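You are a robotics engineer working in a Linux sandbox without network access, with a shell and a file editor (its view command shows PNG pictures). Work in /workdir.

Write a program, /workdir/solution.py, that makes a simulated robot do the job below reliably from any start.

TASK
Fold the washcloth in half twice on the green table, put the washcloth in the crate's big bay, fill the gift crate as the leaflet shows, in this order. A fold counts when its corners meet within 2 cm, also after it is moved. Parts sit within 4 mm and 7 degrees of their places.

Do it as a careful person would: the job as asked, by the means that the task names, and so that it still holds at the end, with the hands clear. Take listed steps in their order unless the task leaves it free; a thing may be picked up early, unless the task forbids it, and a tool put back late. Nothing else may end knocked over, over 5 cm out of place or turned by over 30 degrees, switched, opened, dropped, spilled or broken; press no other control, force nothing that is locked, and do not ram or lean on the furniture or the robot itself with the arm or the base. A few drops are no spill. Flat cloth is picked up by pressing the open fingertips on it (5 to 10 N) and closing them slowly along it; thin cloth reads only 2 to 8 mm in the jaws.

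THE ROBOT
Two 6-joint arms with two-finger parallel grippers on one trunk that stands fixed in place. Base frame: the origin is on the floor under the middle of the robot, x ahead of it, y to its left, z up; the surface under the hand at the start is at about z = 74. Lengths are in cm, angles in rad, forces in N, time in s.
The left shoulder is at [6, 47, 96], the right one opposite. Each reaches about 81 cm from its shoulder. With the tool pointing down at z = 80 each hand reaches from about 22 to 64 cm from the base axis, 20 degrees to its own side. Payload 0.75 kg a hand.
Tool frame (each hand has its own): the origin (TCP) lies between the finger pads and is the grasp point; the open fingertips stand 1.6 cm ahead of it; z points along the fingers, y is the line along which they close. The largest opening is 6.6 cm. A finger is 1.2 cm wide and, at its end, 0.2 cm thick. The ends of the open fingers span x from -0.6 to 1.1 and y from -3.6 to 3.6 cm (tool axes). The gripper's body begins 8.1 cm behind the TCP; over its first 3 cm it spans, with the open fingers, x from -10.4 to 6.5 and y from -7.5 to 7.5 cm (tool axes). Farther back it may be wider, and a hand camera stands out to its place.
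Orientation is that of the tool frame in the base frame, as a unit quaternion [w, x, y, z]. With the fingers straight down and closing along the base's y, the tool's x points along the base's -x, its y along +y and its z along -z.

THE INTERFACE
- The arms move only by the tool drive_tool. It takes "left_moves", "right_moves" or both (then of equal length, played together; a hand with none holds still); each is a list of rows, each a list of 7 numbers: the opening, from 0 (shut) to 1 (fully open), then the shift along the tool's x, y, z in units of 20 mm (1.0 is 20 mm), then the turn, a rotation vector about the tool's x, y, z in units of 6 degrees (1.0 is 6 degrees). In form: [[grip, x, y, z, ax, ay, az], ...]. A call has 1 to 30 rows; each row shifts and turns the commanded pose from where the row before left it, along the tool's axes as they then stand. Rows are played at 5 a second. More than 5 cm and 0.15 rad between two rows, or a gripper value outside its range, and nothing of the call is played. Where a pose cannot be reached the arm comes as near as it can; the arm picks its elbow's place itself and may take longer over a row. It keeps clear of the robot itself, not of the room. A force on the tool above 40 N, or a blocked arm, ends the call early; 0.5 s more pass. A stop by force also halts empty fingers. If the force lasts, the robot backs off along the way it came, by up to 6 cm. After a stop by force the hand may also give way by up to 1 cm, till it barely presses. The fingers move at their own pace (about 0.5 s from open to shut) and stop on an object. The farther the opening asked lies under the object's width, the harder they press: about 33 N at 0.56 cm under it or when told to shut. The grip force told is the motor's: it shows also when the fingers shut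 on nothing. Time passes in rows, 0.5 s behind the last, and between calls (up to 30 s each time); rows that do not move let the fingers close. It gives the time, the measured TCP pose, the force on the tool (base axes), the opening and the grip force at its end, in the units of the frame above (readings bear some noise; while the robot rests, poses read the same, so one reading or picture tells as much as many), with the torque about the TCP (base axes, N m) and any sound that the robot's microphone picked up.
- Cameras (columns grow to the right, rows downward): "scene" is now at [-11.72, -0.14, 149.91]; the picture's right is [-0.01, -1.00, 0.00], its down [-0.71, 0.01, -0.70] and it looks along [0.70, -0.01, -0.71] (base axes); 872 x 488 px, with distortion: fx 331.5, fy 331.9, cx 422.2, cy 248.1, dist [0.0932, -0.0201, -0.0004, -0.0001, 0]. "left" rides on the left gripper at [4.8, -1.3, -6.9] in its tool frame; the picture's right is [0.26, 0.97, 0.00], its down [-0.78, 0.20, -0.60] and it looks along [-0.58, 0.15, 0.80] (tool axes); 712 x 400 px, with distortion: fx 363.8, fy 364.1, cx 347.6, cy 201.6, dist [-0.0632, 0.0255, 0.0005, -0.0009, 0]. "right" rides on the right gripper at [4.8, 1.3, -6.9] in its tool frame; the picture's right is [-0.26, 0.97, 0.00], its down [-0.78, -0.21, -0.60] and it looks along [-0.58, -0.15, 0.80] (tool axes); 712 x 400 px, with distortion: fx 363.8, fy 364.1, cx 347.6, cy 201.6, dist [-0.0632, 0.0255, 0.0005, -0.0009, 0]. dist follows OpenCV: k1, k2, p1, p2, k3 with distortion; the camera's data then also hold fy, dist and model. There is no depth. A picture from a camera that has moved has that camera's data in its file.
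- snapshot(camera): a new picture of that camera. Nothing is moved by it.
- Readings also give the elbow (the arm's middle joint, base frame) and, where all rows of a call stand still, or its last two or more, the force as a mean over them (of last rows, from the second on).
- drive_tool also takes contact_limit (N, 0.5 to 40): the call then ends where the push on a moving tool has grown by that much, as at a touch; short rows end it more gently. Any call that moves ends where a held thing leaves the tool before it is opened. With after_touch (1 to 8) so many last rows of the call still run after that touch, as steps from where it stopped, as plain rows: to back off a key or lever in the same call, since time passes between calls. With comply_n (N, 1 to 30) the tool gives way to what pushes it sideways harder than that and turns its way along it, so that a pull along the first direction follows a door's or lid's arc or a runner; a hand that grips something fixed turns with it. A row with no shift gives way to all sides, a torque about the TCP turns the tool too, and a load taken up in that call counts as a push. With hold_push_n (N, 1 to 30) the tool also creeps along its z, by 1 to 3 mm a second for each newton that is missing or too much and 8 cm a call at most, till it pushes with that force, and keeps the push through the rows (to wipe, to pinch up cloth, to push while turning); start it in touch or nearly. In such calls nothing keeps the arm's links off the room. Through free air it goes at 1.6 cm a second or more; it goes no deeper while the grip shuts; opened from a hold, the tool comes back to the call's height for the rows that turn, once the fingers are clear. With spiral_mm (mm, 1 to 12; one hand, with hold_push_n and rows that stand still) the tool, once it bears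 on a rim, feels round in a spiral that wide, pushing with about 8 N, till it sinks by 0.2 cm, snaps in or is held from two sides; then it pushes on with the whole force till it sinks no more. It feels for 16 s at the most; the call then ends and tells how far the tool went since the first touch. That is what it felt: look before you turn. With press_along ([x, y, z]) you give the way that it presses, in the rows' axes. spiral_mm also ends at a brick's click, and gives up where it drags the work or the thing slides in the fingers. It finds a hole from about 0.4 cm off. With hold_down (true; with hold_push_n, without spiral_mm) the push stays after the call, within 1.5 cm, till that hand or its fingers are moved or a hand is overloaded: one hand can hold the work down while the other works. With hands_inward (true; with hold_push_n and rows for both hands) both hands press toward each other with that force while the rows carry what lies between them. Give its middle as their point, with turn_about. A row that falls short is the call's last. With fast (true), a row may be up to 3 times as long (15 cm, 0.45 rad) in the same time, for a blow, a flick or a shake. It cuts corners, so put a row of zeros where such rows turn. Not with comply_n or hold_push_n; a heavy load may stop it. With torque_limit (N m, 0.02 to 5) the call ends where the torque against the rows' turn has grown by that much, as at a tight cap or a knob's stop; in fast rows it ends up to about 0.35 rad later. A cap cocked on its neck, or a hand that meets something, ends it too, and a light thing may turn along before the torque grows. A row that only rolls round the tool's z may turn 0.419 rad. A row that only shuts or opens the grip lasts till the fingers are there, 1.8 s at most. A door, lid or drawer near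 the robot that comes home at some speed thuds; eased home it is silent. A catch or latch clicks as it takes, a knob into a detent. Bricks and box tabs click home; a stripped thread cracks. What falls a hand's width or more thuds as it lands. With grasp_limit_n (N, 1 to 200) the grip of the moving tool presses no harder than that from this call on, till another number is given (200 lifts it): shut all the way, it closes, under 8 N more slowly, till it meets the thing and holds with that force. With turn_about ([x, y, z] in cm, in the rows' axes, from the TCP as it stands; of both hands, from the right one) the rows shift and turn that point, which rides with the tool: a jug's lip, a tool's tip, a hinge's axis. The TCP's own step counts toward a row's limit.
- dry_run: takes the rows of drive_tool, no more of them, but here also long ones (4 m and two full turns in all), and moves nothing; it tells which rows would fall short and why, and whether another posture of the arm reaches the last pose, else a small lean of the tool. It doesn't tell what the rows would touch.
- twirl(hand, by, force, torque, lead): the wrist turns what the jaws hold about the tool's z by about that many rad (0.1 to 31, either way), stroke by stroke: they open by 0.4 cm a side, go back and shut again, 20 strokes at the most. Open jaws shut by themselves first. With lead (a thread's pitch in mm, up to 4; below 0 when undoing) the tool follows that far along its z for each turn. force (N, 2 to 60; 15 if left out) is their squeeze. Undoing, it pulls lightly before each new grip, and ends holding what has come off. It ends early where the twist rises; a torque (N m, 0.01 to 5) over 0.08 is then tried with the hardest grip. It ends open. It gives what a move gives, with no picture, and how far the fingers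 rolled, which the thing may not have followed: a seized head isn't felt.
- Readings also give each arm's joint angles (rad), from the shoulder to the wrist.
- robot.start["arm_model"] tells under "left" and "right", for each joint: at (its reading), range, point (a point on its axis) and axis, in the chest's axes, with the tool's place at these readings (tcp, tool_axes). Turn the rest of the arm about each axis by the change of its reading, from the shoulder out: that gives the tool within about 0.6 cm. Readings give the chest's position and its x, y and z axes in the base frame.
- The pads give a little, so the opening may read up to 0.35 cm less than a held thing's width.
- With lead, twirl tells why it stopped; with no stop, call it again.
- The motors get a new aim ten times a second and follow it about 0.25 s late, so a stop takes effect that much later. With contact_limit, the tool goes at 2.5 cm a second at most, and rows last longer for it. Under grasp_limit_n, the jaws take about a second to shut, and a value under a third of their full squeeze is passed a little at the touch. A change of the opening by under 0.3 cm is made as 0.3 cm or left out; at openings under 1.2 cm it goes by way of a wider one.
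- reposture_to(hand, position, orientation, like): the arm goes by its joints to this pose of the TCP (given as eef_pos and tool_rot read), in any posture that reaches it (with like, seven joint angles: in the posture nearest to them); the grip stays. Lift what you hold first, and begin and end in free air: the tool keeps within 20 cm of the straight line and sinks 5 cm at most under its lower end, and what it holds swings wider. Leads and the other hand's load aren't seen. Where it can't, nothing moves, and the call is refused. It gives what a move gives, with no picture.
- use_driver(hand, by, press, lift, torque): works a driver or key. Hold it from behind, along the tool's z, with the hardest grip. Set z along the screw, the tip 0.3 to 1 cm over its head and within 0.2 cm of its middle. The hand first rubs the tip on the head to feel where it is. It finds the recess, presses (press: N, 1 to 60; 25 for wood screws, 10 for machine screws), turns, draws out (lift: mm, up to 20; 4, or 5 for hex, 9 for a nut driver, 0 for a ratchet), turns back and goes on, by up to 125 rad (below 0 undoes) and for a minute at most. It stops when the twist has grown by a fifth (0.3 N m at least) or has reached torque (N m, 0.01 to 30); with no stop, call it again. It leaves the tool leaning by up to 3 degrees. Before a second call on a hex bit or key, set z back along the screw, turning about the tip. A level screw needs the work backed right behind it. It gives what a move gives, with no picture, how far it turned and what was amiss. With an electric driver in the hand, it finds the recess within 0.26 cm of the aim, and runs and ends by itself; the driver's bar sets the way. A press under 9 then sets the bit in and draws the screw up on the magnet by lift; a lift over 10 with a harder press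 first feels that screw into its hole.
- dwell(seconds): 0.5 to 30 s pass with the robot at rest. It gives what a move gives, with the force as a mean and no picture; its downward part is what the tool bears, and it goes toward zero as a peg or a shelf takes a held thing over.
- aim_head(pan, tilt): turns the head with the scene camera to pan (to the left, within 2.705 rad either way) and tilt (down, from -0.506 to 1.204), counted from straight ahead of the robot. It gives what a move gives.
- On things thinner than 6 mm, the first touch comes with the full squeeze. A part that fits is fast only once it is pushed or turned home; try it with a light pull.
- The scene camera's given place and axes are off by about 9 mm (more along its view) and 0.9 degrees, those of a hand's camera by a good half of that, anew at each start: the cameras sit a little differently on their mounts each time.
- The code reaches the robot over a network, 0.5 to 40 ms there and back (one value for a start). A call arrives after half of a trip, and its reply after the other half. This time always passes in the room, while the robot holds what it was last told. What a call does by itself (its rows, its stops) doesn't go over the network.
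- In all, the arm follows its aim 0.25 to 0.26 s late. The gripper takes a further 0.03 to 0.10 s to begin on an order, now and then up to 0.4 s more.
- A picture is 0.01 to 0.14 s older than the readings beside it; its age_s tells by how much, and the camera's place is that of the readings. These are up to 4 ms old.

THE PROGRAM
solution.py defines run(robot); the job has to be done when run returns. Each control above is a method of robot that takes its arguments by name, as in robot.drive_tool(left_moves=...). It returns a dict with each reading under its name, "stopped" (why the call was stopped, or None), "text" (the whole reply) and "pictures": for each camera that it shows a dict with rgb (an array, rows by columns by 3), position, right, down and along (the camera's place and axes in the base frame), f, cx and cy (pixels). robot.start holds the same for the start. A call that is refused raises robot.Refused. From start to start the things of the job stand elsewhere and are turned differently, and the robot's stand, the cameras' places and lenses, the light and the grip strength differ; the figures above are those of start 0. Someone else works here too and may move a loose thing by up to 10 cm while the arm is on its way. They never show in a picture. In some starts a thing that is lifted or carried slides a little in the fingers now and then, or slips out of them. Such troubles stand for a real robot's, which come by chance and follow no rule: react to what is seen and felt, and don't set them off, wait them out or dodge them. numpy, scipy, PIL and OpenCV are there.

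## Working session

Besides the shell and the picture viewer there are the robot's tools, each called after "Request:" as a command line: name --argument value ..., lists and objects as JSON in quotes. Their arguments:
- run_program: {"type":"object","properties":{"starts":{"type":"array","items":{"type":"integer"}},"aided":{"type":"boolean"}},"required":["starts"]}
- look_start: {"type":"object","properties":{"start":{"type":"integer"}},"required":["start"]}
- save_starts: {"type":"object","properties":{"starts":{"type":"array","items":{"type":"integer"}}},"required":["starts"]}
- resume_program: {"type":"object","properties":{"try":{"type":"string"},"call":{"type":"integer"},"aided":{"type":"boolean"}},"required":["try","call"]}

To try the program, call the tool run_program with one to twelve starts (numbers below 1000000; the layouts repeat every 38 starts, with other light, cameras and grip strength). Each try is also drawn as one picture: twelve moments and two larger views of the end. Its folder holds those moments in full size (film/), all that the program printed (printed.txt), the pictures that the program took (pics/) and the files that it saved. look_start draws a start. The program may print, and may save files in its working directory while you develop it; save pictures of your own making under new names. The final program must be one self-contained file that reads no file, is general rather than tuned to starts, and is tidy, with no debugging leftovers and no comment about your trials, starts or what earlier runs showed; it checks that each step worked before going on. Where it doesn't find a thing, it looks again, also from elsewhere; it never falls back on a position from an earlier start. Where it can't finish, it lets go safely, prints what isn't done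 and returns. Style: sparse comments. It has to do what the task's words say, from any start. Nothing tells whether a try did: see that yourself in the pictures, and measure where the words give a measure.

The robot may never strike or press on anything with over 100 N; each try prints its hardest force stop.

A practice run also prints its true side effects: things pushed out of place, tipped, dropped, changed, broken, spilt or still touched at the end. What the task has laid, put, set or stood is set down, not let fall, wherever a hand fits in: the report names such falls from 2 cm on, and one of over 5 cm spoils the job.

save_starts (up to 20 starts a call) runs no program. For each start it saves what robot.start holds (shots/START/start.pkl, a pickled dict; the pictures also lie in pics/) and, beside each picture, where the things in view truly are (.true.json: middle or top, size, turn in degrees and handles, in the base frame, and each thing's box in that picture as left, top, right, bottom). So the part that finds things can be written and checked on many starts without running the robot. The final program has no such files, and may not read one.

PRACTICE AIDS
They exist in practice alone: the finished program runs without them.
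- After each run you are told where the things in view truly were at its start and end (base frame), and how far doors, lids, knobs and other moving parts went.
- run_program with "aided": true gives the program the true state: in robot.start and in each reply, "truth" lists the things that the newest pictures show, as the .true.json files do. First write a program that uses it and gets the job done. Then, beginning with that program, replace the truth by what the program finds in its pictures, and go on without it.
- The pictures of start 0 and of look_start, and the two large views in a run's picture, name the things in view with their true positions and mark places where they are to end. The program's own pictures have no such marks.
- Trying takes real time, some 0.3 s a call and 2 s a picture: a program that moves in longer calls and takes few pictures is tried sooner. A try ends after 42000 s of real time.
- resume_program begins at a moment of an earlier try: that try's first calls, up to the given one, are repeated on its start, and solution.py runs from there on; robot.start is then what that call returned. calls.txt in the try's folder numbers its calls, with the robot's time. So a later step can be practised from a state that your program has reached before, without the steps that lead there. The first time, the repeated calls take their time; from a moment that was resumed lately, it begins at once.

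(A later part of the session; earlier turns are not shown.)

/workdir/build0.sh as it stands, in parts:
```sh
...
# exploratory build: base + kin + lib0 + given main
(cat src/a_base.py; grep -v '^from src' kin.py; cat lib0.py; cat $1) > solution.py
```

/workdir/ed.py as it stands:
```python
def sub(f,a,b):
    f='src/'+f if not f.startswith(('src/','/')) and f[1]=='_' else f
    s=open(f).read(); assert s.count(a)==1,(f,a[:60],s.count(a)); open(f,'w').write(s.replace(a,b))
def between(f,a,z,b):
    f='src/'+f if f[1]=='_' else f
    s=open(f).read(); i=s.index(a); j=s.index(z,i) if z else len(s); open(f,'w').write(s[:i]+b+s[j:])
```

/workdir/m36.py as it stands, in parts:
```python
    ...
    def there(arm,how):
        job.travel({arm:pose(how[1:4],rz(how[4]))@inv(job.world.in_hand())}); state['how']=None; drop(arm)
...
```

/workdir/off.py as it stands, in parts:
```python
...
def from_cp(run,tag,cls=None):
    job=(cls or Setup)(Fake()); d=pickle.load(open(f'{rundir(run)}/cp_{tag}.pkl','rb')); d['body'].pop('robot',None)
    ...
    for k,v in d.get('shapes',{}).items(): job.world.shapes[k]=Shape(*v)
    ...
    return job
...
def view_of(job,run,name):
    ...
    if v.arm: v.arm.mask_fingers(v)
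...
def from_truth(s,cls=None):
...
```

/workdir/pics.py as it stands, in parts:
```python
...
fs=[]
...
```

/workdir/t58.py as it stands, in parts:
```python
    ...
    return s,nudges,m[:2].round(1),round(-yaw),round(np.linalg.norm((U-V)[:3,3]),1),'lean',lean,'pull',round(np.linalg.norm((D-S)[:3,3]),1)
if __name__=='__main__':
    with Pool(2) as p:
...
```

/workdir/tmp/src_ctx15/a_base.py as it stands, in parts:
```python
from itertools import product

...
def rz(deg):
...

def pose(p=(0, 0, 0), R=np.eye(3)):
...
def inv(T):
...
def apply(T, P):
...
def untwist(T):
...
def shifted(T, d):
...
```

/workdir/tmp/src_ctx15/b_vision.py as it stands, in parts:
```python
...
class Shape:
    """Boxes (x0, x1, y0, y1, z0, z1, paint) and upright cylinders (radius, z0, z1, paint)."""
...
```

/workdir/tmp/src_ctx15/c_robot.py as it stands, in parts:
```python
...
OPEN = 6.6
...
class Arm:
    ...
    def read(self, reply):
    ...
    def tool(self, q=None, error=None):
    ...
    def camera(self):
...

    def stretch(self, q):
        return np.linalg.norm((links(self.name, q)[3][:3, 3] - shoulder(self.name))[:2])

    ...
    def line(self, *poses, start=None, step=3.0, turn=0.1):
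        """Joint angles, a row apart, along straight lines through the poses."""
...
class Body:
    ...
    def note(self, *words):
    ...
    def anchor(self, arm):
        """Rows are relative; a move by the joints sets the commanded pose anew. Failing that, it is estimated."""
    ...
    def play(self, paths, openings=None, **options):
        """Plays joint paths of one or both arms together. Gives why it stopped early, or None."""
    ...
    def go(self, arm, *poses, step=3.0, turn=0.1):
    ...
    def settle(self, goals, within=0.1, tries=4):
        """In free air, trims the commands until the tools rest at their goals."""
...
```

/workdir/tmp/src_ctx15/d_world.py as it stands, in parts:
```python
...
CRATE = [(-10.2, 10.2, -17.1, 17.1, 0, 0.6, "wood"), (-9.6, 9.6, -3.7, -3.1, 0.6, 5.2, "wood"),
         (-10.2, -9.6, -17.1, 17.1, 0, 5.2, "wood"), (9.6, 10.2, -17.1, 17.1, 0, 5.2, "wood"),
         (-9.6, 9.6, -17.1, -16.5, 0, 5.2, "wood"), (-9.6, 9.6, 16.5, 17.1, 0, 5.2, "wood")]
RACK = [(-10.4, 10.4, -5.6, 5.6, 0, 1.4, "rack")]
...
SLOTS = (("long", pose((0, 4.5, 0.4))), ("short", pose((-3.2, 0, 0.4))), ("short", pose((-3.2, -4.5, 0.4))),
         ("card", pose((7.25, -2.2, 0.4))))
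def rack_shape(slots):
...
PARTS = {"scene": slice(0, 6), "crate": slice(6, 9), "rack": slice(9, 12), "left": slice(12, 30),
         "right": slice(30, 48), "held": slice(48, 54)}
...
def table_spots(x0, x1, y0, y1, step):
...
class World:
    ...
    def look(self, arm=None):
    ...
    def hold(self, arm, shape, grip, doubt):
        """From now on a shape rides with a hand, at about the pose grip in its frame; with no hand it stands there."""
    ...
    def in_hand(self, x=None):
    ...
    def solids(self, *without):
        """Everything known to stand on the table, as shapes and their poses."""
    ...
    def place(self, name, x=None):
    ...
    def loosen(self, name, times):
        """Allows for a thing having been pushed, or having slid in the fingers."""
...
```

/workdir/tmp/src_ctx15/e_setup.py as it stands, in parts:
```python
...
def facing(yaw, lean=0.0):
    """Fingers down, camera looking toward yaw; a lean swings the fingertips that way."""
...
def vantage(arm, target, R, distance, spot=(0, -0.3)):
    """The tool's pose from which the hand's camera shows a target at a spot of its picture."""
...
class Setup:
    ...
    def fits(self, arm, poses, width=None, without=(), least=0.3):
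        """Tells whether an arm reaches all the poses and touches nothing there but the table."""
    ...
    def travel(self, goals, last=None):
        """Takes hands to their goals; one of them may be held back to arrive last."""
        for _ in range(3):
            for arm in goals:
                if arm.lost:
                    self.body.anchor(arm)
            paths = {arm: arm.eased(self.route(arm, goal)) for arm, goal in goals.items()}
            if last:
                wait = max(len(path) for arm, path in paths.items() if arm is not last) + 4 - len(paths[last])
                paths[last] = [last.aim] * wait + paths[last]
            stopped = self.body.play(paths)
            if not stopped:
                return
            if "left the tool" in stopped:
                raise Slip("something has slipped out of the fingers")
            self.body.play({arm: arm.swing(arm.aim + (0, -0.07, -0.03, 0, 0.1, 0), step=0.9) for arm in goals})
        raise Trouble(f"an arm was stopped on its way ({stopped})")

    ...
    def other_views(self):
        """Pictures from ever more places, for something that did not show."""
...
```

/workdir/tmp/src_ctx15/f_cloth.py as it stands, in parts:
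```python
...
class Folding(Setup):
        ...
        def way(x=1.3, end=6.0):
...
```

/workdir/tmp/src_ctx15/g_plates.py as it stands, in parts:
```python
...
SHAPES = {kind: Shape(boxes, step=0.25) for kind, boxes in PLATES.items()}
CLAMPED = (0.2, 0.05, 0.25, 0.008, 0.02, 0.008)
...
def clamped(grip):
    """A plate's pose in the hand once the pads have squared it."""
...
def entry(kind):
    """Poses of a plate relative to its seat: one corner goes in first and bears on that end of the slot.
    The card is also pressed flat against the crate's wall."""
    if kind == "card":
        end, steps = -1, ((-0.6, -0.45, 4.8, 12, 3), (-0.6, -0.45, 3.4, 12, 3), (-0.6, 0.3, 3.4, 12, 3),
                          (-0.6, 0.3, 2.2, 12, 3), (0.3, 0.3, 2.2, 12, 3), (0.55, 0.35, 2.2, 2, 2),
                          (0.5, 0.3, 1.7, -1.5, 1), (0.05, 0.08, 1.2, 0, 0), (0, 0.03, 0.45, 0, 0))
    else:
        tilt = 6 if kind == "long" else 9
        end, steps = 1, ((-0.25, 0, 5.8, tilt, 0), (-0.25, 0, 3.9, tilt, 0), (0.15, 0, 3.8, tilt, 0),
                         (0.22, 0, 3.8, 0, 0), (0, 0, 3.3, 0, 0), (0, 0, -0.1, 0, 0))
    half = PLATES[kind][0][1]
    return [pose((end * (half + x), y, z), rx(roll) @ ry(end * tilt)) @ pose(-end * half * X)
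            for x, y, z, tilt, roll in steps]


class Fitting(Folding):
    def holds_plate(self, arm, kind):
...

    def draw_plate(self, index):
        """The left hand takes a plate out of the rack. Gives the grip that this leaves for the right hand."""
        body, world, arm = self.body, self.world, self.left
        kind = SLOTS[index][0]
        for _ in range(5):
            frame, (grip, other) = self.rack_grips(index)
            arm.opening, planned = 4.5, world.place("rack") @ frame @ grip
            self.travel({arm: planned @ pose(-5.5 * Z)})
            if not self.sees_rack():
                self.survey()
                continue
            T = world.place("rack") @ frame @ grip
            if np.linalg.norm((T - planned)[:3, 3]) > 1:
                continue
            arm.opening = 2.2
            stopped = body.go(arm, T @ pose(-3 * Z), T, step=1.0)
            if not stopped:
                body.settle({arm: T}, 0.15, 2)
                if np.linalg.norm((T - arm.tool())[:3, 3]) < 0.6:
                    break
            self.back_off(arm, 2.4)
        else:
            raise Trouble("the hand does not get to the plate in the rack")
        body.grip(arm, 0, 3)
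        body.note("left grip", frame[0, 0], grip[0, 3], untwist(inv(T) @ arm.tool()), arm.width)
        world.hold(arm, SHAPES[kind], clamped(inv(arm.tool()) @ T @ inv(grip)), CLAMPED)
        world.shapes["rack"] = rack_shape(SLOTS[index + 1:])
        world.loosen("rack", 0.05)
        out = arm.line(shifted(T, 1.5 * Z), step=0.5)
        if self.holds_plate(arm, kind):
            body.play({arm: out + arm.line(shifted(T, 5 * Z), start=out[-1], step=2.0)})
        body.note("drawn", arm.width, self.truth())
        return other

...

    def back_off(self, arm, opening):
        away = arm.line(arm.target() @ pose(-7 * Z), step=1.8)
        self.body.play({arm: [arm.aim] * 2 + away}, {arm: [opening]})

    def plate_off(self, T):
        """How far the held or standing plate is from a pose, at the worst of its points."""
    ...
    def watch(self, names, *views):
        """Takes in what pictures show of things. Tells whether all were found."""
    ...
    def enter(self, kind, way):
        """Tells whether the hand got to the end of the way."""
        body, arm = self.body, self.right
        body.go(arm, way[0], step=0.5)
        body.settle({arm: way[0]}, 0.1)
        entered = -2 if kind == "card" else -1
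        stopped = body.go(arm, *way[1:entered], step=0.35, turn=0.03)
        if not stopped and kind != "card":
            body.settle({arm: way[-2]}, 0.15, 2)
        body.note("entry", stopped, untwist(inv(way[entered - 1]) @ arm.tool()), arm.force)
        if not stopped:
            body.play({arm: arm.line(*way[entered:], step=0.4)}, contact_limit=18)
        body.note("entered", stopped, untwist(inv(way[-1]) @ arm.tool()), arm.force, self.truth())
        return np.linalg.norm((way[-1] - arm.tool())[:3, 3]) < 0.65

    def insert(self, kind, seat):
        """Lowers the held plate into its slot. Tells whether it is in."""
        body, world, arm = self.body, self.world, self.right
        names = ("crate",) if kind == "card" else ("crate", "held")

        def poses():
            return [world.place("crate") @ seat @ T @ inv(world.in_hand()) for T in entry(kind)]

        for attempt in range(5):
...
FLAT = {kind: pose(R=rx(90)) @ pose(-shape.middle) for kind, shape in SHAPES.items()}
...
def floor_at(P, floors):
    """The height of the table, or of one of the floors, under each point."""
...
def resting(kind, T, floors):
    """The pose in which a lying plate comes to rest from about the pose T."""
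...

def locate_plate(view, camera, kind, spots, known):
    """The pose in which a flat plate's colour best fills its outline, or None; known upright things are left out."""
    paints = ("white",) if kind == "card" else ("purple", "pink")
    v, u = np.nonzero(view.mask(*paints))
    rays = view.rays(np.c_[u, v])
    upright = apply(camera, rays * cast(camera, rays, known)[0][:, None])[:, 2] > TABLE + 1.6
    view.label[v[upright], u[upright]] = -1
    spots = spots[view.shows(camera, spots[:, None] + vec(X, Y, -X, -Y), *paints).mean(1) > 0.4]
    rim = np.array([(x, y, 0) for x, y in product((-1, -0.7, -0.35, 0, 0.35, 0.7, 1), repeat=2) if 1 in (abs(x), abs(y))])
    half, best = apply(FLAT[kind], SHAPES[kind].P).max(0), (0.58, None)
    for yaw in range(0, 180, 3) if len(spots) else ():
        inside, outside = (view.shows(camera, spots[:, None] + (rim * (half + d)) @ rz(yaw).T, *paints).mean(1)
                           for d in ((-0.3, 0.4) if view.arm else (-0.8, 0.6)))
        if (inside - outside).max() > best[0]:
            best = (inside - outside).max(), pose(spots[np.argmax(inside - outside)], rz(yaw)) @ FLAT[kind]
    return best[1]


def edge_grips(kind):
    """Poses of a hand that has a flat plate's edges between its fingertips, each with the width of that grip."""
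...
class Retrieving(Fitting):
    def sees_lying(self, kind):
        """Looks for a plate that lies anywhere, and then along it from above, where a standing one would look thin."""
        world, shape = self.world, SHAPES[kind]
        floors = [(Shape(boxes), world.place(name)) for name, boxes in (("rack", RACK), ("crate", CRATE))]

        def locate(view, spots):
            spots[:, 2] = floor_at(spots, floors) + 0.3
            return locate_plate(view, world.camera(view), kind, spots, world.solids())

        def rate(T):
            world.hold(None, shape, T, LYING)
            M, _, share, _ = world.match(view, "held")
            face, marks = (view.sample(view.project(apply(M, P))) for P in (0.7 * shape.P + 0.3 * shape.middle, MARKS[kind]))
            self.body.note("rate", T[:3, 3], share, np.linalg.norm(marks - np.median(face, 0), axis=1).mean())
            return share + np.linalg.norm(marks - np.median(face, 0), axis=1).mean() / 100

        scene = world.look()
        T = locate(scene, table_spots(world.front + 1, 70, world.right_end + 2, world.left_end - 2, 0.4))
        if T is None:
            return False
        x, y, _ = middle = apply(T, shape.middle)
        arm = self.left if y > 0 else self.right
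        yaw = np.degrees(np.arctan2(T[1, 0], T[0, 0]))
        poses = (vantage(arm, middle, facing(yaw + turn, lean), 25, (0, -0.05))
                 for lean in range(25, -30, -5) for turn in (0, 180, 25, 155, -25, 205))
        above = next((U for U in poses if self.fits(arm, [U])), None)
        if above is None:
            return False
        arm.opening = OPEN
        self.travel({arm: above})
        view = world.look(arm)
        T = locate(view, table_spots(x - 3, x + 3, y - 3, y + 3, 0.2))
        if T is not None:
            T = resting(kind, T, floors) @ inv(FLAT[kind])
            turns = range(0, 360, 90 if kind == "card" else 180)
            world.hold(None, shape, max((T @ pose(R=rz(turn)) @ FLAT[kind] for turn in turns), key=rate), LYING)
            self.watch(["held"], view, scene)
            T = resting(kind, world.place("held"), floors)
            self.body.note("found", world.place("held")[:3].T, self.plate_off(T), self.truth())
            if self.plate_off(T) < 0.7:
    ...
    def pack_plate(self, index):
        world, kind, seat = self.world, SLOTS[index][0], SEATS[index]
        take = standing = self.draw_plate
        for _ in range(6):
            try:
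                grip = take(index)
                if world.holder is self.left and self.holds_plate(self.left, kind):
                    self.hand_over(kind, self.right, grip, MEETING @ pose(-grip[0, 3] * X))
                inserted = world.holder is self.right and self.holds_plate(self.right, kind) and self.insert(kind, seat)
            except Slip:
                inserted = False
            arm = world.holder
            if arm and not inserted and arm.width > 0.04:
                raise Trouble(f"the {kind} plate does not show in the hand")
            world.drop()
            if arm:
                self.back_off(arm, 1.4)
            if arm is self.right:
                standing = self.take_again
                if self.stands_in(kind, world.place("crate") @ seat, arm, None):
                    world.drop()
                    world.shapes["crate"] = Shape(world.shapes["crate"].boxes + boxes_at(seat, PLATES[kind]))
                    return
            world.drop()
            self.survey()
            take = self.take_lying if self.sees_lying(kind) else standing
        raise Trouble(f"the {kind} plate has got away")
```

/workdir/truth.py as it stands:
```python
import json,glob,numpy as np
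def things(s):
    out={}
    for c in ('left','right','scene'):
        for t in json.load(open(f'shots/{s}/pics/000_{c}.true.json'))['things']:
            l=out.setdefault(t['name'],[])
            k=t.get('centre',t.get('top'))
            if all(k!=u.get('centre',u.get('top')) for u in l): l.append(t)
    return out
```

```bash
cd /workdir; awk '/CHECKPOINT s3/{f=1} f' runs/091_start53/log.txt | grep -vE " (jar|fit) " | cut -c1-250 | head -30; ls runs/091_start53/pics | grep png | sed 's/.png//' | awk -F_ '$1>140' | head -24 | tr '\n' ' '
```

```text
141 CHECKPOINT s3 call 141
143 observe rack left 0.91 1.35 [ 0.01 -0.05  0.08 -0.   -0.    0.  ]
146 left grip 1.00 -5.00 [ 0.01 -0.03  0.06  0.    0.   -0.  ] 0.17
147 drawn 0.17 (true [-11.   65.8   7.4] est [-10.9   65.89   7.41] yaw -86.00 -85.90 tilt 1 0.30 crate [ 38.3 -30. ])
148 STOPPED drive_tool stopped in row 5 (left hand): the held thing left the tool; the commanded pose is now the measured one
153 observe crate None 0.93 0.61 [-0.03  0.01 -0.02  0.    0.   -0.  ]
153 observe rack None 0.77 0.54 [ 0.02  0.05  0.04  0.    0.   -0.  ]
159 wide 0.30 0.66 2.73 (0.66 0.37)
159 observe rack left 0.66 2.73 [-0.01 -0.05  0.1  -0.   -0.    0.01]
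162 left grip 1.00 -5.00 [ 0.11  0.05  0.13  0.    0.01 -0.  ] 0.00
162 drawn 0.00 (true [-13.5  65.7   1. ] est [-11.11  65.79   2.5 ] yaw -86.00 -86.50 tilt 114 0.10 crate [ 38.3 -30. ])
165 observe crate None 0.92 0.49 [-0.03  0.01 -0.02  0.    0.   -0.  ]
165 observe rack None 0.78 0.84 [ 0.02  0.06  0.05  0.    0.   -0.  ]
171 wide 0.30 0.65 3.12 (0.65 0.75)
171 wide 1 0.65 3.12 (0.65 0.68)
171 observe rack left 0.65 3.12 [ 0.01 -0.04  0.14 -0.   -0.    0.  ]
171 wide 0.30 0.61 0.56 (0.61 0.18)
171 wide 1 0.61 0.56 (0.61 0.14)
171 observe rack left 0.61 0.56 [ 0.02  0.02  0.04 -0.   -0.    0.  ]
174 left grip 1.00 -5.00 [-0.06  0.06  0.01  0.01  0.    0.  ] 0.00
174 drawn 0.00 (true [-13.5  65.7   1. ] est [-11.11  65.77   2.5 ] yaw -86.00 -86.50 tilt 114 0.30 crate [ 38.3 -30. ])
177 observe crate None 0.92 0.39 [-0.03  0.01 -0.02  0.    0.   -0.  ]
177 observe rack None 0.77 0.50 [ 0.02  0.07  0.03  0.   -0.   -0.  ]
183 wide 0.30 0.64 1.61 (0.64 0.55)
183 wide 1 0.64 1.61 (0.64 0.43)
183 observe rack left 0.64 1.61 [ 0.01 -0.04  0.1  -0.   -0.    0.  ]
183 wide 0.30 0.61 0.30 (0.59 0.06)
183 wide 1 0.61 0.30 (0.59 0.05)
183 observe rack left 0.61 0.30 [ 0.02 -0.    0.03 -0.   -0.    0.  ]
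186 left grip 1.00 -5.00 [-0.08 -0.01  0.06  0.    0.    0.  ] 0.00
147_scene 148_right 157_scene 158_right 160_right 162_left 173_scene 174_scene 176_left 179_left 186_scene 187_scene 189_left 192_left 199_scene 200_scene 202_left 205_left 212_scene 213_scene 215_left 218_left 225_scene 226_scene 
```

```bash
cd /workdir; python3 pics.py 091_start53 3 1 162_left 176_left 179_left; cp tmp/m.png tmp/m1.png; python3 pics.py 091_start53 1 4 174_scene:170,220,420,350; python3 -c "
import cv2,numpy as np
a=cv2.imread('tmp/m1.png');b=cv2.imread('tmp/m.png');w=max(a.shape[1],b.shape[1])
p=lambda i:np.pad(i,((0,0),(0,w-i.shape[1]),(0,0)))
cv2.imwrite('tmp/m.png',np.vstack([p(a),p(b)]))"; sed -n 1,130p src/b_vision.py
```

```text
3
1
from src.a_base import *


# Pictures and edge fitting

PAINT = {
    "table": ((112, 156, 135),) * 2,
    "wood": ((208, 180, 135), (128, 96, 58)),
    "rack": ((165, 132, 95), (100, 76, 50)),
    "purple": ((118, 76, 116), (68, 38, 64)),
    "card": ((225, 222, 212), (165, 160, 150)),
    "brass": ((190, 150, 45), (105, 80, 22)),
    "cloth": ((222, 196, 62), (170, 145, 40)),
    "orange": ((235, 140, 55), (170, 90, 25)),
    "blue": ((75, 120, 200), (35, 70, 140)),
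    "pink": ((232, 150, 190), (165, 95, 125)),
    "green": ((80, 165, 95), (42, 105, 55)),
    "white": ((232, 236, 238), (165, 170, 168)),
    "black": ((62, 66, 72), (28, 31, 33)),
    "finger": ((30, 32, 32),) * 2,
}


# Log red/green, log blue/green, and the range of log brightness, all against the table's colour
TONES = (("table", 0, 0, -0.9, 0.4), ("cloth", 0.41, -0.87, -1.2, 0.5), ("cloth", 0.36, -0.6, -0.8, 0.5),
         ("wood", 0.46, -0.23, -1.0, 0.5), ("orange", 0.78, -0.75, -0.9, 0.3), ("orange", 0.66, -0.34, 0, 0.4),
         ("blue", -0.3, 0.57, -0.9, 0.1), ("pink", 0.65, 0.28, -0.35, 0.6), ("purple", 0.62, 0.33, -1.6, -0.45),
         ("green", -0.31, -0.35, -1.0, 0.1), ("white", 0.24, 0.1, -0.05, 0.9), ("black", 0.2, 0.15, -2.5, -0.6))


def tones(img):
    log = np.log(img + 2)
    return np.stack([log[..., 0] - log[..., 1], log[..., 2] - log[..., 1], log.mean(-1)], -1)


class View:
    """One picture with its lens; points are in the camera's own frame."""

    def __init__(self, picture):
        self.rgb = np.ascontiguousarray(picture["rgb"][..., :3])
        self.h, self.w = self.rgb.shape[:2]
        self.f = vec(picture["f"], picture.get("fy", picture["f"]))
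        self.c = vec(picture["cx"], picture["cy"]) - 0.5
        self.dist = np.array(picture.get("dist", np.zeros(5)), float)
        U, _, V = np.linalg.svd(np.array([picture["right"], picture["down"], picture["along"]], float).T)
        self.told = pose(picture["position"], U @ V)
        self.img = self.rgb.astype(np.float32)
        self.free = np.ones((self.h, self.w), bool)
        self.label = self.arm = None

    def cover(self, P):
        """Leaves out what lies behind a convex body."""
        uv = self.project(P[np.hypot(P[:, 0], P[:, 1]) < 1.7 * P[:, 2]])
        if len(uv) > 2:
            mask, hull = np.zeros((self.h, self.w), np.uint8), cv2.convexHull(uv.round().astype(np.int32))
            cv2.fillConvexPoly(mask, hull, 1)
            self.free &= cv2.polylines(mask, [hull], True, 1, 6) == 0

    def table_tone(self):
        """The table's colour, from the part of it within reach, and how much of that shows."""
        P = np.stack(np.meshgrid(np.arange(28, 85.0), np.arange(-55, 45.0), [TABLE]), -1).reshape(-1, 3)
        C = apply(inv(self.told), P)
        uv = self.project(C)
        tone = tones(self.sample(uv[self.sees(uv) & (C[:, 2] > 2)], cv2.blur(self.img, (3, 3))))
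        middle = vec(-0.3, -0.14, 4.8)
        for width in (0.17, 0.1, 0.06):
            m = (np.abs(tone - middle) < (width, width, 0.7)).all(1)
            middle = np.median(tone[m], 0) if m.any() else middle
        return middle, m.sum()

    def sort_colours(self, table):
        tone = tones(cv2.GaussianBlur(self.img, (0, 0), 0.8)) - table.astype(np.float32)
        gap = np.array([np.hypot(np.hypot(tone[..., 0] - a, tone[..., 1] - b),
                                 0.5 * (tone[..., 2] - np.clip(tone[..., 2], low, high)))
                        for _, a, b, low, high in TONES])
        self.label = np.where((gap.min(0) < 0.25) & self.free, gap.argmin(0), -1)

    def shows(self, camera, P, *paints):
        """For points in the base frame: 1 where the picture has one of the paints."""
        C = apply(inv(camera), P)
        uv = self.project(C)
        return self.sample(uv, self.mask(*paints).astype(np.float32)) * (self.sees(uv, 0) & (C[..., 2] > 1))

    def mask(self, *paints):
        return np.isin(self.label, [i for i, tone in enumerate(TONES) if tone[0] in paints])

    def project(self, P):
        P = np.asarray(P, float)
        n = P[..., :2] / np.maximum(P[..., 2:], 1e-3)
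        r2 = np.minimum((n * n).sum(-1), 3.0)
        k1, k2, p1, p2, k3 = self.dist
        x, y = np.clip(n[..., 0], -2, 2), np.clip(n[..., 1], -2, 2)
        skew = np.stack([2 * p1 * x * y + p2 * (r2 + 2 * x * x), p1 * (r2 + 2 * y * y) + 2 * p2 * x * y], -1)
        return (n * (1 + r2 * (k1 + r2 * (k2 + r2 * k3)))[..., None] + skew) * self.f + self.c

    def rays(self, uv):
        uv = np.asarray(uv, float)
        d = np.concatenate([(uv - self.c) / self.f, np.ones(uv.shape[:-1] + (1,))], -1)
        for _ in range(8):
            d[..., :2] += 0.9 * (uv - self.project(d)) / self.f
        return unit(d)

    def sees(self, uv, margin=3):
        u, v = uv[..., 0], uv[..., 1]
        inside = (u > margin) & (v > margin) & (u < self.w - 1 - margin) & (v < self.h - 1 - margin)
        return inside & self.free[np.clip(v, 0, self.h - 1).astype(int), np.clip(u, 0, self.w - 1).astype(int)]

    def sample(self, uv, img=None):
        img = self.img if img is None else img
        flat = np.asarray(uv, np.float32).reshape(-1, 2)
        n = len(flat)
        grid = np.zeros((-(-max(n, 1) // 512) * 512, 2), np.float32)
        grid[:n] = flat
        out = cv2.remap(img, grid.reshape(-1, 512, 2), None, cv2.INTER_LINEAR, borderMode=cv2.BORDER_REPLICATE)
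        return out.reshape((-1,) + img.shape[2:])[:n].reshape(uv.shape[:-1] + img.shape[2:])


class Shape:
    """Boxes (x0, x1, y0, y1, z0, z1, paint) and upright cylinders (radius, z0, z1, paint)."""

    def __init__(self, boxes=(), tubes=(), step=0.5):
        self.boxes, self.tubes = list(boxes), list(tubes)
        P, D = [np.zeros((0, 3))], [np.zeros((0, 3))]
        for box in self.boxes:
            span = np.reshape(box[:6], (3, 2)).astype(float)
            for a in range(3):
                length = span[a, 1] - span[a, 0]
                n = max(1, int(round(length / step)))
                for u in span[(a + 1) % 3]:
                    for v in span[(a + 2) % 3]:
```

View /workdir/tmp/m.png

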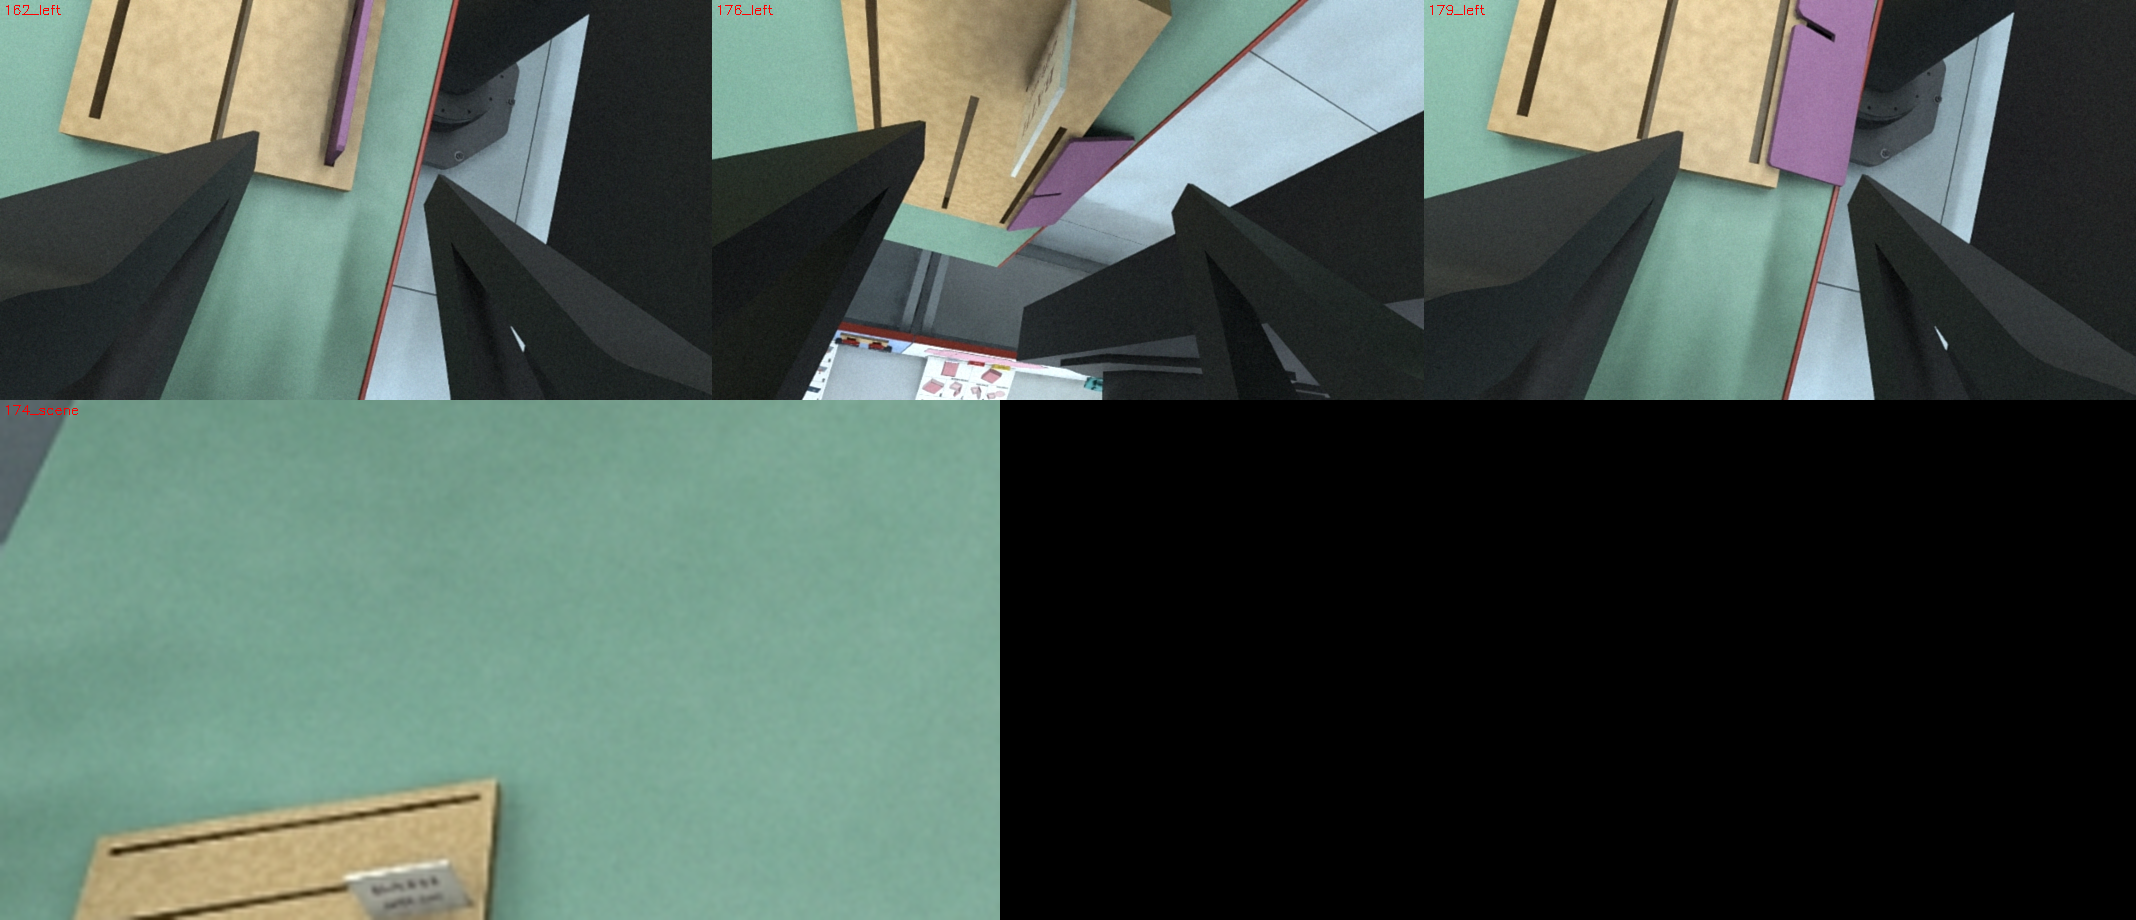

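```bash
cd /workdir; python3 pics.py 091_start53 1 4 174_scene:130,280,380,400; python3 - <<'EOF'
from off import *
j=from_cp('091_start53','s3'); print(j.world.front,j.world.left_end,j.world.place('rack')[:2,3])
import collections
print(sorted((round(float(from_truth(s)[0].world.x[PARTS['rack']][0])),round(float(from_truth(s)[0].world.x[PARTS['rack']][1]))) for s in range(38)))
print(sorted(round(things(s)['green table'][0]['top'][0]) for s in range(38) if 'green table' in things(s)), things(0)['green table'])
EOF
```

```text
1
21.5 58.5 [32.16 32.74]
[(31, 32), (32, 29), (32, 33), (32, 37), (34, 33), (35, 33), (35, 34), (35, 34), (35, 35), (35, 36), (36, 27), (36, 28), (36, 30), (38, 27), (38, 33), (38, 35), (39, 32), (39, 36), (39, 40), (40, 32), (40, 37), (40, 38), (41, 25), (41, 26), (41, 33), (41, 33), (41, 34), (41, 42), (42, 37), (42, 39), (43, 34), (43, 37), (45, 32), (45, 32), (45, 32), (45, 33), (45, 33), (45, 41)]
[66, 66, 66, 66, 66, 66, 66, 66, 66, 66, 66, 66, 66, 66, 66, 66, 66, 66, 66, 66, 66, 66, 66, 66, 66, 66, 66, 66, 66, 66, 66, 66, 66, 66, 66, 66, 70, 70] [{'name': 'green table', 'top': [65.5, -3.0, 74.0], 'size': [118.0, 84.0], 'yaw': -90.0}]
```

View /workdir/tmp/m.png

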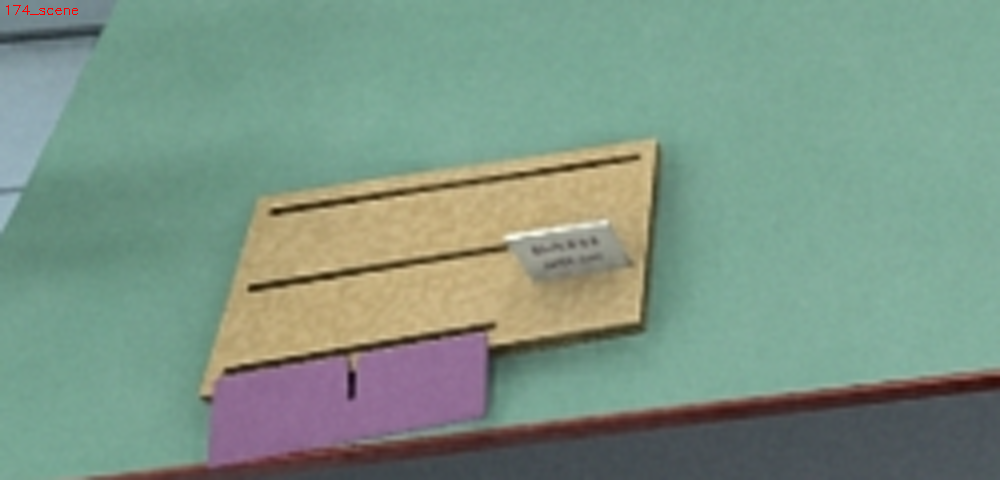

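```bash
cd /workdir; cat > tmp/e.py <<'EOF'
from ed import *
sub('c_robot.py','''    def stretch(self, q):''','''    def adrift(self):
        """Tells whether the commanded pose is unknown, or has wandered from where it is thought to be."""
        return self.lost or np.abs(self.q - self.aim - self.trim).max() > 0.02

    def stretch(self, q):''')
sub('e_setup.py','''                if arm.lost:
                    self.body.anchor(arm)''','''                if arm.adrift():
                    self.body.anchor(arm)''')
sub('g_plates.py','''    def draw_plate(self, index):''','''    def straddle(self, arm, T):
        """Brings the fingers to either side of a plate. Tells whether they got there."""
        body, near, arm.opening = self.body, T @ pose(-3.2 * Z), 2.2
        body.go(arm, near, step=1.2)
        body.settle({arm: near}, 0.4, 2)
        stopped = body.go(arm, T, step=1.0)
        body.note("straddle", stopped, untwist(inv(T) @ arm.tool()))
        if not stopped and np.linalg.norm((T - arm.tool())[:3, 3]) < 1.0:
            body.settle({arm: T}, 0.15, 2)
        return not stopped and np.linalg.norm((T - arm.tool())[:3, 3]) < 0.6

    def draw_plate(self, index):''')
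between('g_plates.py','''            arm.opening = 2.2
            stopped = body.go(arm, T @ pose(-3 * Z), T, step=1.0)''','''            self.back_off(arm, 2.4)
        else:''','''            if self.straddle(arm, T):
                break
''')
between('g_plates.py','''        for _ in range(3):
            taker.opening = 4.5''','''    def back_off(''','''        for _ in range(5):
            taker.opening = 4.5
            self.travel({giver: meeting @ inv(world.in_hand()), taker: meeting @ grip @ pose(-6 * Z)}, last=taker)
            if giver.width < 0.04:
                return False
            if self.watch(["held"], world.look(), world.look(taker)):
                if self.plate_off(meeting) > 1.5:
                    continue
                if self.clamp(kind, taker, grip):
                    self.back_off(giver, min(OPEN, giver.width + 2.1))
                    return True
            world.loosen("held", 1)
        return False

    def clamp(self, kind, arm, grip):
        """Closes a hand on the faces of the plate before it. Tells whether it holds."""
        body, world = self.body, self.world
        T = world.place("held") @ grip
        if self.straddle(arm, T):
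            body.grip(arm, 0, 3)
        body.note("clamp", arm.name, untwist(inv(T) @ arm.tool()), arm.width, self.truth())
        if not self.holds_plate(arm, kind):
            self.back_off(arm, 2.4)
            return False
        world.hold(arm, SHAPES[kind], clamped(inv(arm.tool()) @ world.place("held")), CLAMPED)
        return True

''')
sub('g_plates.py','(0.3, 0.3, 2.2, 12, 3), (0.55, 0.35, 2.2, 2, 2),\n                          (0.5, 0.3, 1.7, -1.5, 1)','(0.3, 0.3, 2.2, 12, 3), (0.45, 0.35, 2.2, 2, 2),\n                          (0.4, 0.3, 1.7, -1.5, 1)')
between('g_plates.py','''        """Tells whether the hand got to the end of the way."""''','''    def insert(''','''        """Tells whether the hand got to the end of the way; a card that slides freely need not quite get there."""
        body, arm = self.body, self.right
        body.go(arm, way[0], step=0.5)
        body.settle({arm: way[0]}, 0.1)
        entered = -2 if kind == "card" else -1
        stopped = body.go(arm, *way[1:entered], step=0.35, turn=0.03)
        if not stopped and kind != "card":
            body.settle({arm: way[-2]}, 0.15, 2)
        body.note("entry", stopped, untwist(inv(way[entered - 1]) @ arm.tool()), arm.force)
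        free = kind == "card" and not stopped and arm.force[2] < 16
        if not stopped:
            body.play({arm: arm.line(*way[entered:], step=0.4)}, contact_limit=18)
        body.note("entered", stopped, untwist(inv(way[-1]) @ arm.tool()), arm.force, self.truth())
        return np.linalg.norm((way[-1] - arm.tool())[:3, 3]) < (1.4 if free else 0.65)

''')
sub('g_plates.py','''SHAPES[kind].P).max(0), (0.58, None)
    for yaw''','''SHAPES[kind].P).max(0), (least, None)
    for yaw''')
sub('g_plates.py','def locate_plate(view, camera, kind, spots, known):','def locate_plate(view, camera, kind, spots, known, least):')
sub('g_plates.py','''    def sees_lying(self, kind):''','''    def sees_lying(self, kind, more_views):''')
sub('g_plates.py','''        def locate(view, spots):
            spots[:, 2] = floor_at(spots, floors) + 0.3
            return locate_plate(view, world.camera(view), kind, spots, world.solids())''','''        def locate(view, spots, least):
            spots[:, 2] = floor_at(spots, floors) + 0.3
            return locate_plate(view, world.camera(view), kind, spots, world.solids(), least)''')
sub('g_plates.py','''        scene = world.look()
        T = locate(scene, table_spots(world.front + 1, 70, world.right_end + 2, world.left_end - 2, 0.4))
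        if T is None:''','''        scene, area = world.look(), table_spots(world.front + 1, 70, world.right_end + 2, world.left_end - 2, 0.4)
        T = next((T for view in chain([scene], more_views) for T in [locate(view, area, 0.35)] if T is not None), None)
        if T is None:''')
sub('g_plates.py','''y + 3, 0.2))''','''y + 3, 0.2), 0.5)''')
sub('g_plates.py','''        for _ in range(6):
            try:
                grip = take(index)''','''        for attempt in range(6):
            try:
                grip = take(index)''')
sub('g_plates.py','''self.take_lying if self.sees_lying(kind) else standing''','''self.take_lying if self.sees_lying(kind, self.other_views() if attempt else ()) else standing''')
sub('a_base.py','from itertools import product','from itertools import chain, product')
EOF
python3 -c "exec(open('tmp/e.py').read())"; grep -n "chain" src/*.py; cat > t61.py <<'EOF'
from off import *
j=from_cp('091_start53','s3',Job); w=j.world; w.shapes['rack']=rack_shape(SLOTS[3:])
v=view_of(j,'091_start53','174_scene')
floors = [(Shape(boxes), w.place(name)) for name, boxes in (("rack", RACK), ("crate", CRATE))]
for least in (.58,.5,.45,.4,.35,.3):
    v=view_of(j,'091_start53','174_scene')
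    spots=table_spots(w.front + 1, 70, w.right_end + 2, w.left_end - 2, 0.4); spots[:, 2] = floor_at(spots, floors) + 0.3
    T=locate_plate(v,w.camera(v),'short',spots,w.solids(),least)
    print(least,None if T is None else (apply(T,SHAPES['short'].middle),T[:3,0]))
EOF
python3 t61.py
```

```text
src/a_base.py:1:from itertools import chain, product
src/e_setup.py:101:        chains = {arm: [arm.target(), *poses] for arm, poses in keys.items()}
src/e_setup.py:102:        for legs in zip(*(zip(chain, chain[1:]) for chain in chains.values())):
src/g_plates.py:292:        T = next((T for view in chain([scene], more_views) for T in [locate(view, area, 0.35)] if T is not None), None)
0.58 (array([24.9 , 36.  , 74.28]), array([-0.21,  0.98,  0.  ]))
0.5 (array([24.9 , 36.  , 74.28]), array([-0.21,  0.98,  0.  ]))
0.45 (array([24.9 , 36.  , 74.28]), array([-0.21,  0.98,  0.  ]))
0.4 (array([24.9 , 36.  , 74.28]), array([-0.21,  0.98,  0.  ]))
0.35 (array([24.9 , 36.  , 74.28]), array([-0.21,  0.98,  0.  ]))
0.3 (array([24.9 , 36.  , 74.28]), array([-0.21,  0.98,  0.  ]))
```

```bash
cd /workdir; cat > t62.py <<'EOF'
from off import *
import time
rng=np.random.default_rng(0)
def lying(j,kind,xy,yaw):
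    w=j.world; floors = [(Shape(boxes), w.place(name)) for name, boxes in (("rack", RACK), ("crate", CRATE))]
    return resting(kind,pose((*xy,74.3),rz(yaw))@FLAT[kind],floors)
def grips(j,kind,T0):
    n=0
    for arm,(grip,span) in product(j.arms,edge_grips(kind)):
        T=T0@grip
        if j.fits(arm,[T@pose(-.7*Z),T@pose(-6*Z),shifted(T,4*Z)],min(OPEN,span+1.4),least=.15): n+=1
    return n
def above(j,T,kind):
    middle=apply(T,SHAPES[kind].middle); arm=j.left if middle[1]>0 else j.right
    yaw = np.degrees(np.arctan2(T[1, 0], T[0, 0]))
    poses = (vantage(arm, middle, facing(yaw + turn, lean), 25, (0, -0.05)) for lean in range(25, -30, -5) for turn in (0, 180, 25, 155, -25, 205))
    return any(j.fits(arm,[U]) for U in poses)
if __name__=='__main__':
    j=from_cp('091_start53','s3',Job); j.world.shapes['rack']=rack_shape(SLOTS[3:])
    T=lying(j,'short',(24.8,35.7),94); print(T,above(j,T,'short'),grips(j,'short',T))
    for s in range(0,38,2):
        j,t=from_truth(s,Job); w=j.world; out=[]
        for i,(kind,slot) in enumerate(SLOTS):
            w.shapes['rack']=rack_shape(SLOTS[i+1:])
            for side in (-1,1):
                p=apply(w.place('rack')@slot,(rng.normal()*1.5,side*rng.uniform(2.1,3.5),0))
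                T=lying(j,kind,p[:2],np.degrees(w.x[PARTS['rack']][2])+rng.normal()*6)
                tilt=np.degrees(np.arccos(abs(T[2,1])))
                out.append(f"{tilt:2.0f}{'v' if above(j,T,kind) else '-'}{grips(j,kind,T):<3d}")
        print(s,w.x[PARTS['rack']][:2].round(),*out)
EOF
time python3 t62.py
```

```text
[[-0.07 -0.37  0.93 22.85]
 [ 1.   -0.03  0.06 35.56]
 [ 0.    0.93  0.37 74.08]
 [ 0.    0.    0.    1.  ]] True 0
0 [38. 33.]  0v20   0v0    0v40   0v40  26v8    0v40   0v27   0v28 
2 [45. 32.]  0v13  21v28   0v40   0v38   0v0    0v40  19v30   0v30 
4 [41. 25.]  0v20  17v35   0v36   0v37  19v25   0v40  17v19   0v30 
6 [41. 26.]  0v8   18v34   0v40   0v40   0v0    0v40  28v18   0v30 
8 [40. 38.]  0v20  17v40   0v40   0v40  26v10   0v40   0v24   0v24 
10 [40. 32.]  0v20  18v40   0v40   0v40   0v0    0v40  28v9    0v27 
12 [41. 42.]  0v0   19v40   0v33   0v40  20v9    0v40   0v25   0v24 
14 [35. 33.]  0v20   0v0    0v35   0v35  19v9    0v29   0v24   0v30 
16 [41. 33.]  0v0   22v34   0v32   0v35  16v32   0v40   0v26  27v14 
18 [43. 34.]  0v20  15v36   0v40   0v40  20v9    0v40  18v30   0v28 
20 [39. 32.]  0v32   0v0    0v40   0v29  18v11   0v40   0v30  27v22 
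22 [32. 29.]  0v25   0v0    0v29   0v37  22v0    0v40   0v28   0v29 
24 [39. 36.]  0v25  17v40   0v40   0v40  19v9    0v40   0v24   0v24 
26 [36. 28.]  0v31  22v40   0v40   0v37   8v11   0v40   0v29   0v30 
28 [45. 41.]  0v20  18v34   0v29   0v38  23v10   0v40  17v26   0v24 
30 [34. 33.]  0v20  21v40   0v30   0v38  21v0    0v40  28v2    0v28 
32 [35. 34.]  0v26  19v40   0v40   0v36  24v7    0v40   0v24   0v24 
34 [45. 33.]  0v16   0v0    0v16   0v40   0v0    0v40  18v30  27v26 
36 [43. 37.]  0v3   21v32   0v40   0v40  18v10   0v40  17v22   0v30 
real	0m19.872s
user	0m19.691s
sys	0m0.126s
```

```bash
cd /workdir; grep -n "def nudge\|def make_room" -A32 src/f_cloth.py | head -70; grep -n "def press\|def pinch" -A26 src/f_cloth.py | head -60; cat m36.py m37.py
```

```text
144:    def make_room(self):
145-        """Draws the crate 2 cm away from the cloth, by the wall between its bays."""
146-        arm, crate = self.right, self.world.place("crate")
147-        way = [edge_pose(crate, 0, y, height, 0, 5) for y, height in ((0, 8), (0, 3.5), (-4.9, 3.5), (-1, 3.5), (-1, 8))]
148-        arm.opening = 1.0
149-        self.travel({arm: way[0]})
150-        self.sweep({arm: way[1:]}, 0.8)
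151-        self.world.loosen("crate", 0.7)
152-
153-    def strip_places(self, least):
154-        """Frames in which the cloth can be laid down as a strip and folded again, the roomiest first."""
155-        world, places = self.world, []
156-        crate = world.place("crate")
157-        finger = np.array([(x, -18.7, 0) for x in (6, 10.5)])
158-        for yaw, x, y in product(range(-20, 21, 5), np.arange(27.5, 44, 1.5), crate[1, 3] + np.arange(33, 41, 0.4)):
159-            T = pose((x, y, TABLE), rz(yaw))
160-            P = apply(T, STRIP)
161-            if P[:, 0].min() > world.front + 1 and (least < 0 or (abs(yaw) <= 10 and x < 37)):
162-                room = min(1.2, world.clearance(P, floor=False) + 0.3, apply(inv(crate) @ T, finger)[:, 1].min() - 17.0)
163-                places.append((room - 0.025 * abs(yaw) - 0.06 * x - 0.02 * y, room, T))
164-        for _, room, T in sorted(places, key=lambda place: -place[0]):
165-            if room > least and self.second_plan(T, 6.8, -15.4, 0) is not None:
166-                yield T
167-
168-    def second_plan(self, T, row, right, middle):
169-        """The pinch for the second fold, its lean, and the frame to which the strip is drawn to be within reach."""
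170-        arm = self.right
171-        for least, lean in ((least, lean) for least in (0.2, -0.2) for lean in (5, 15, 25)):
172-            pinch = edge_pinch(T, row, right, lean, 5.4, 0.9, (0.3, 0.4), (4, 8))
173-            for pull in np.arange(0, 13, 1.5) if self.fits(arm, pinch[:1], 5.4, least=least) else ():
174-                U = T @ pose(-pull * Y)
175-                way = fold_way(U, row, right, middle, lean)
176-                if self.fits(arm, [*way, shifted(way[-1], 6.8 * T[:3, 1] - 2 * Z)], 1) and self.fits(
119:    def pinch(self, poses, outline, opening, bunch, push, least):
120-        """Presses the open fingertips on the cloth, closes them along it and lifts. Tells whether all hands hold."""
121-        body = self.body
122-        above = {arm: shifted(T[0], 3.2 * Z) for arm, T in poses.items()}
123-        for arm in poses:
124-            arm.opening = opening
125-        self.travel(above)
126-        body.settle(above, 0.2)
127-        now = self.outline(outline[0, 2] - TABLE, bare=True)
128-        if len(now) < 50 or np.median(cKDTree(outline).query(now)[0]) > 0.5:
129-            return False
130-        stopped = self.sweep({arm: T[:1] for arm, T in poses.items()}, 0.8)
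131-        stopped = stopped or body.play({arm: [arm.aim] * 4 for arm in poses}, hold_push_n=push)
132-        stopped = stopped or body.play({arm: [arm.joints(U) for U in T[1:] + T[-1:]] for arm, T in poses.items()},
133-                                       {arm: [*np.linspace(opening, bunch, 11)[1:], 0] for arm in poses},
134-                                       hold_push_n=push)
135-        body.note("pinch", stopped, [(untwist(inv(T[-1]) @ arm.tool())[:3], arm.width) for arm, T in poses.items()])
136-        if stopped or min(arm.width for arm in poses) < least:
137-            body.play({arm: [arm.aim] * 2 for arm in poses}, {arm: [opening] for arm in poses})
138-        stopped = self.sweep({arm: [shifted(T[-1], 3.5 * Z)] for arm, T in poses.items()}, 1.2) or stopped
139-        for arm in poses:
140-            body.anchor(arm)
141-        body.note("lifted", stopped, [arm.width for arm in poses])
142-        return not stopped and all(least <= arm.width < bunch + 1 for arm in poses)
143-
144-    def make_room(self):
145-        """Draws the crate 2 cm away from the cloth, by the wall between its bays."""
def dropper(job, plan):
    """plan: index -> 'rack' | ('left',x,y,z,yaw) | ('right',x,y,z,yaw) | 'hover'"""
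    state={}
    def drop(arm):
        job.body.grip(arm,0.9,3); job.body.grip(arm,0,3); job.world.look()
        note('DROPPED',[(t['centre'],t['yaw'],t.get('tilt')) for n in KIND.values() for t in job.body.robot.truth.get(n,[])]); checkpoint(job,'drop%d'%state['i']); raise Slip('test')
    pp,dp,ins,ent=job.pack_plate,job.draw_plate,job.insert,job.enter
    def pack_plate(i): state['i']=i; state['how']=plan.get(i); pp(i)
    def there(arm,how):
        job.travel({arm:pose(how[1:4],rz(how[4]))@inv(job.world.in_hand())}); state['how']=None; drop(arm)
    def draw_plate(i):
        g=dp(i); how=state['how']
        if how=='rack': state['how']=None; drop(job.left)
        if how and how[0]=='left': there(job.left,how)
        return g
    def insert(k,s):
        how=state['how']
        if how and how[0]=='right': job.park(job.left); there(job.right,how)
        return ins(k,s)
    def enter(k,w):
        if state['how']=='hover': state['how']=None; drop(job.right)
        return ent(k,w)
    job.pack_plate,job.draw_plate,job.insert,job.enter=pack_plate,draw_plate,insert,enter
@guarded
def run(robot):
    job=resumed(robot,Job); Setup.fresh=False
    job.world.find_table(job.world.look())
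    dropper(job,{0:'hover',1:('right',36,-3,81,-120),2:'hover',3:('left',34,2,80,-90)})
    do_steps(job,first=2,skip=range(5,11))
```

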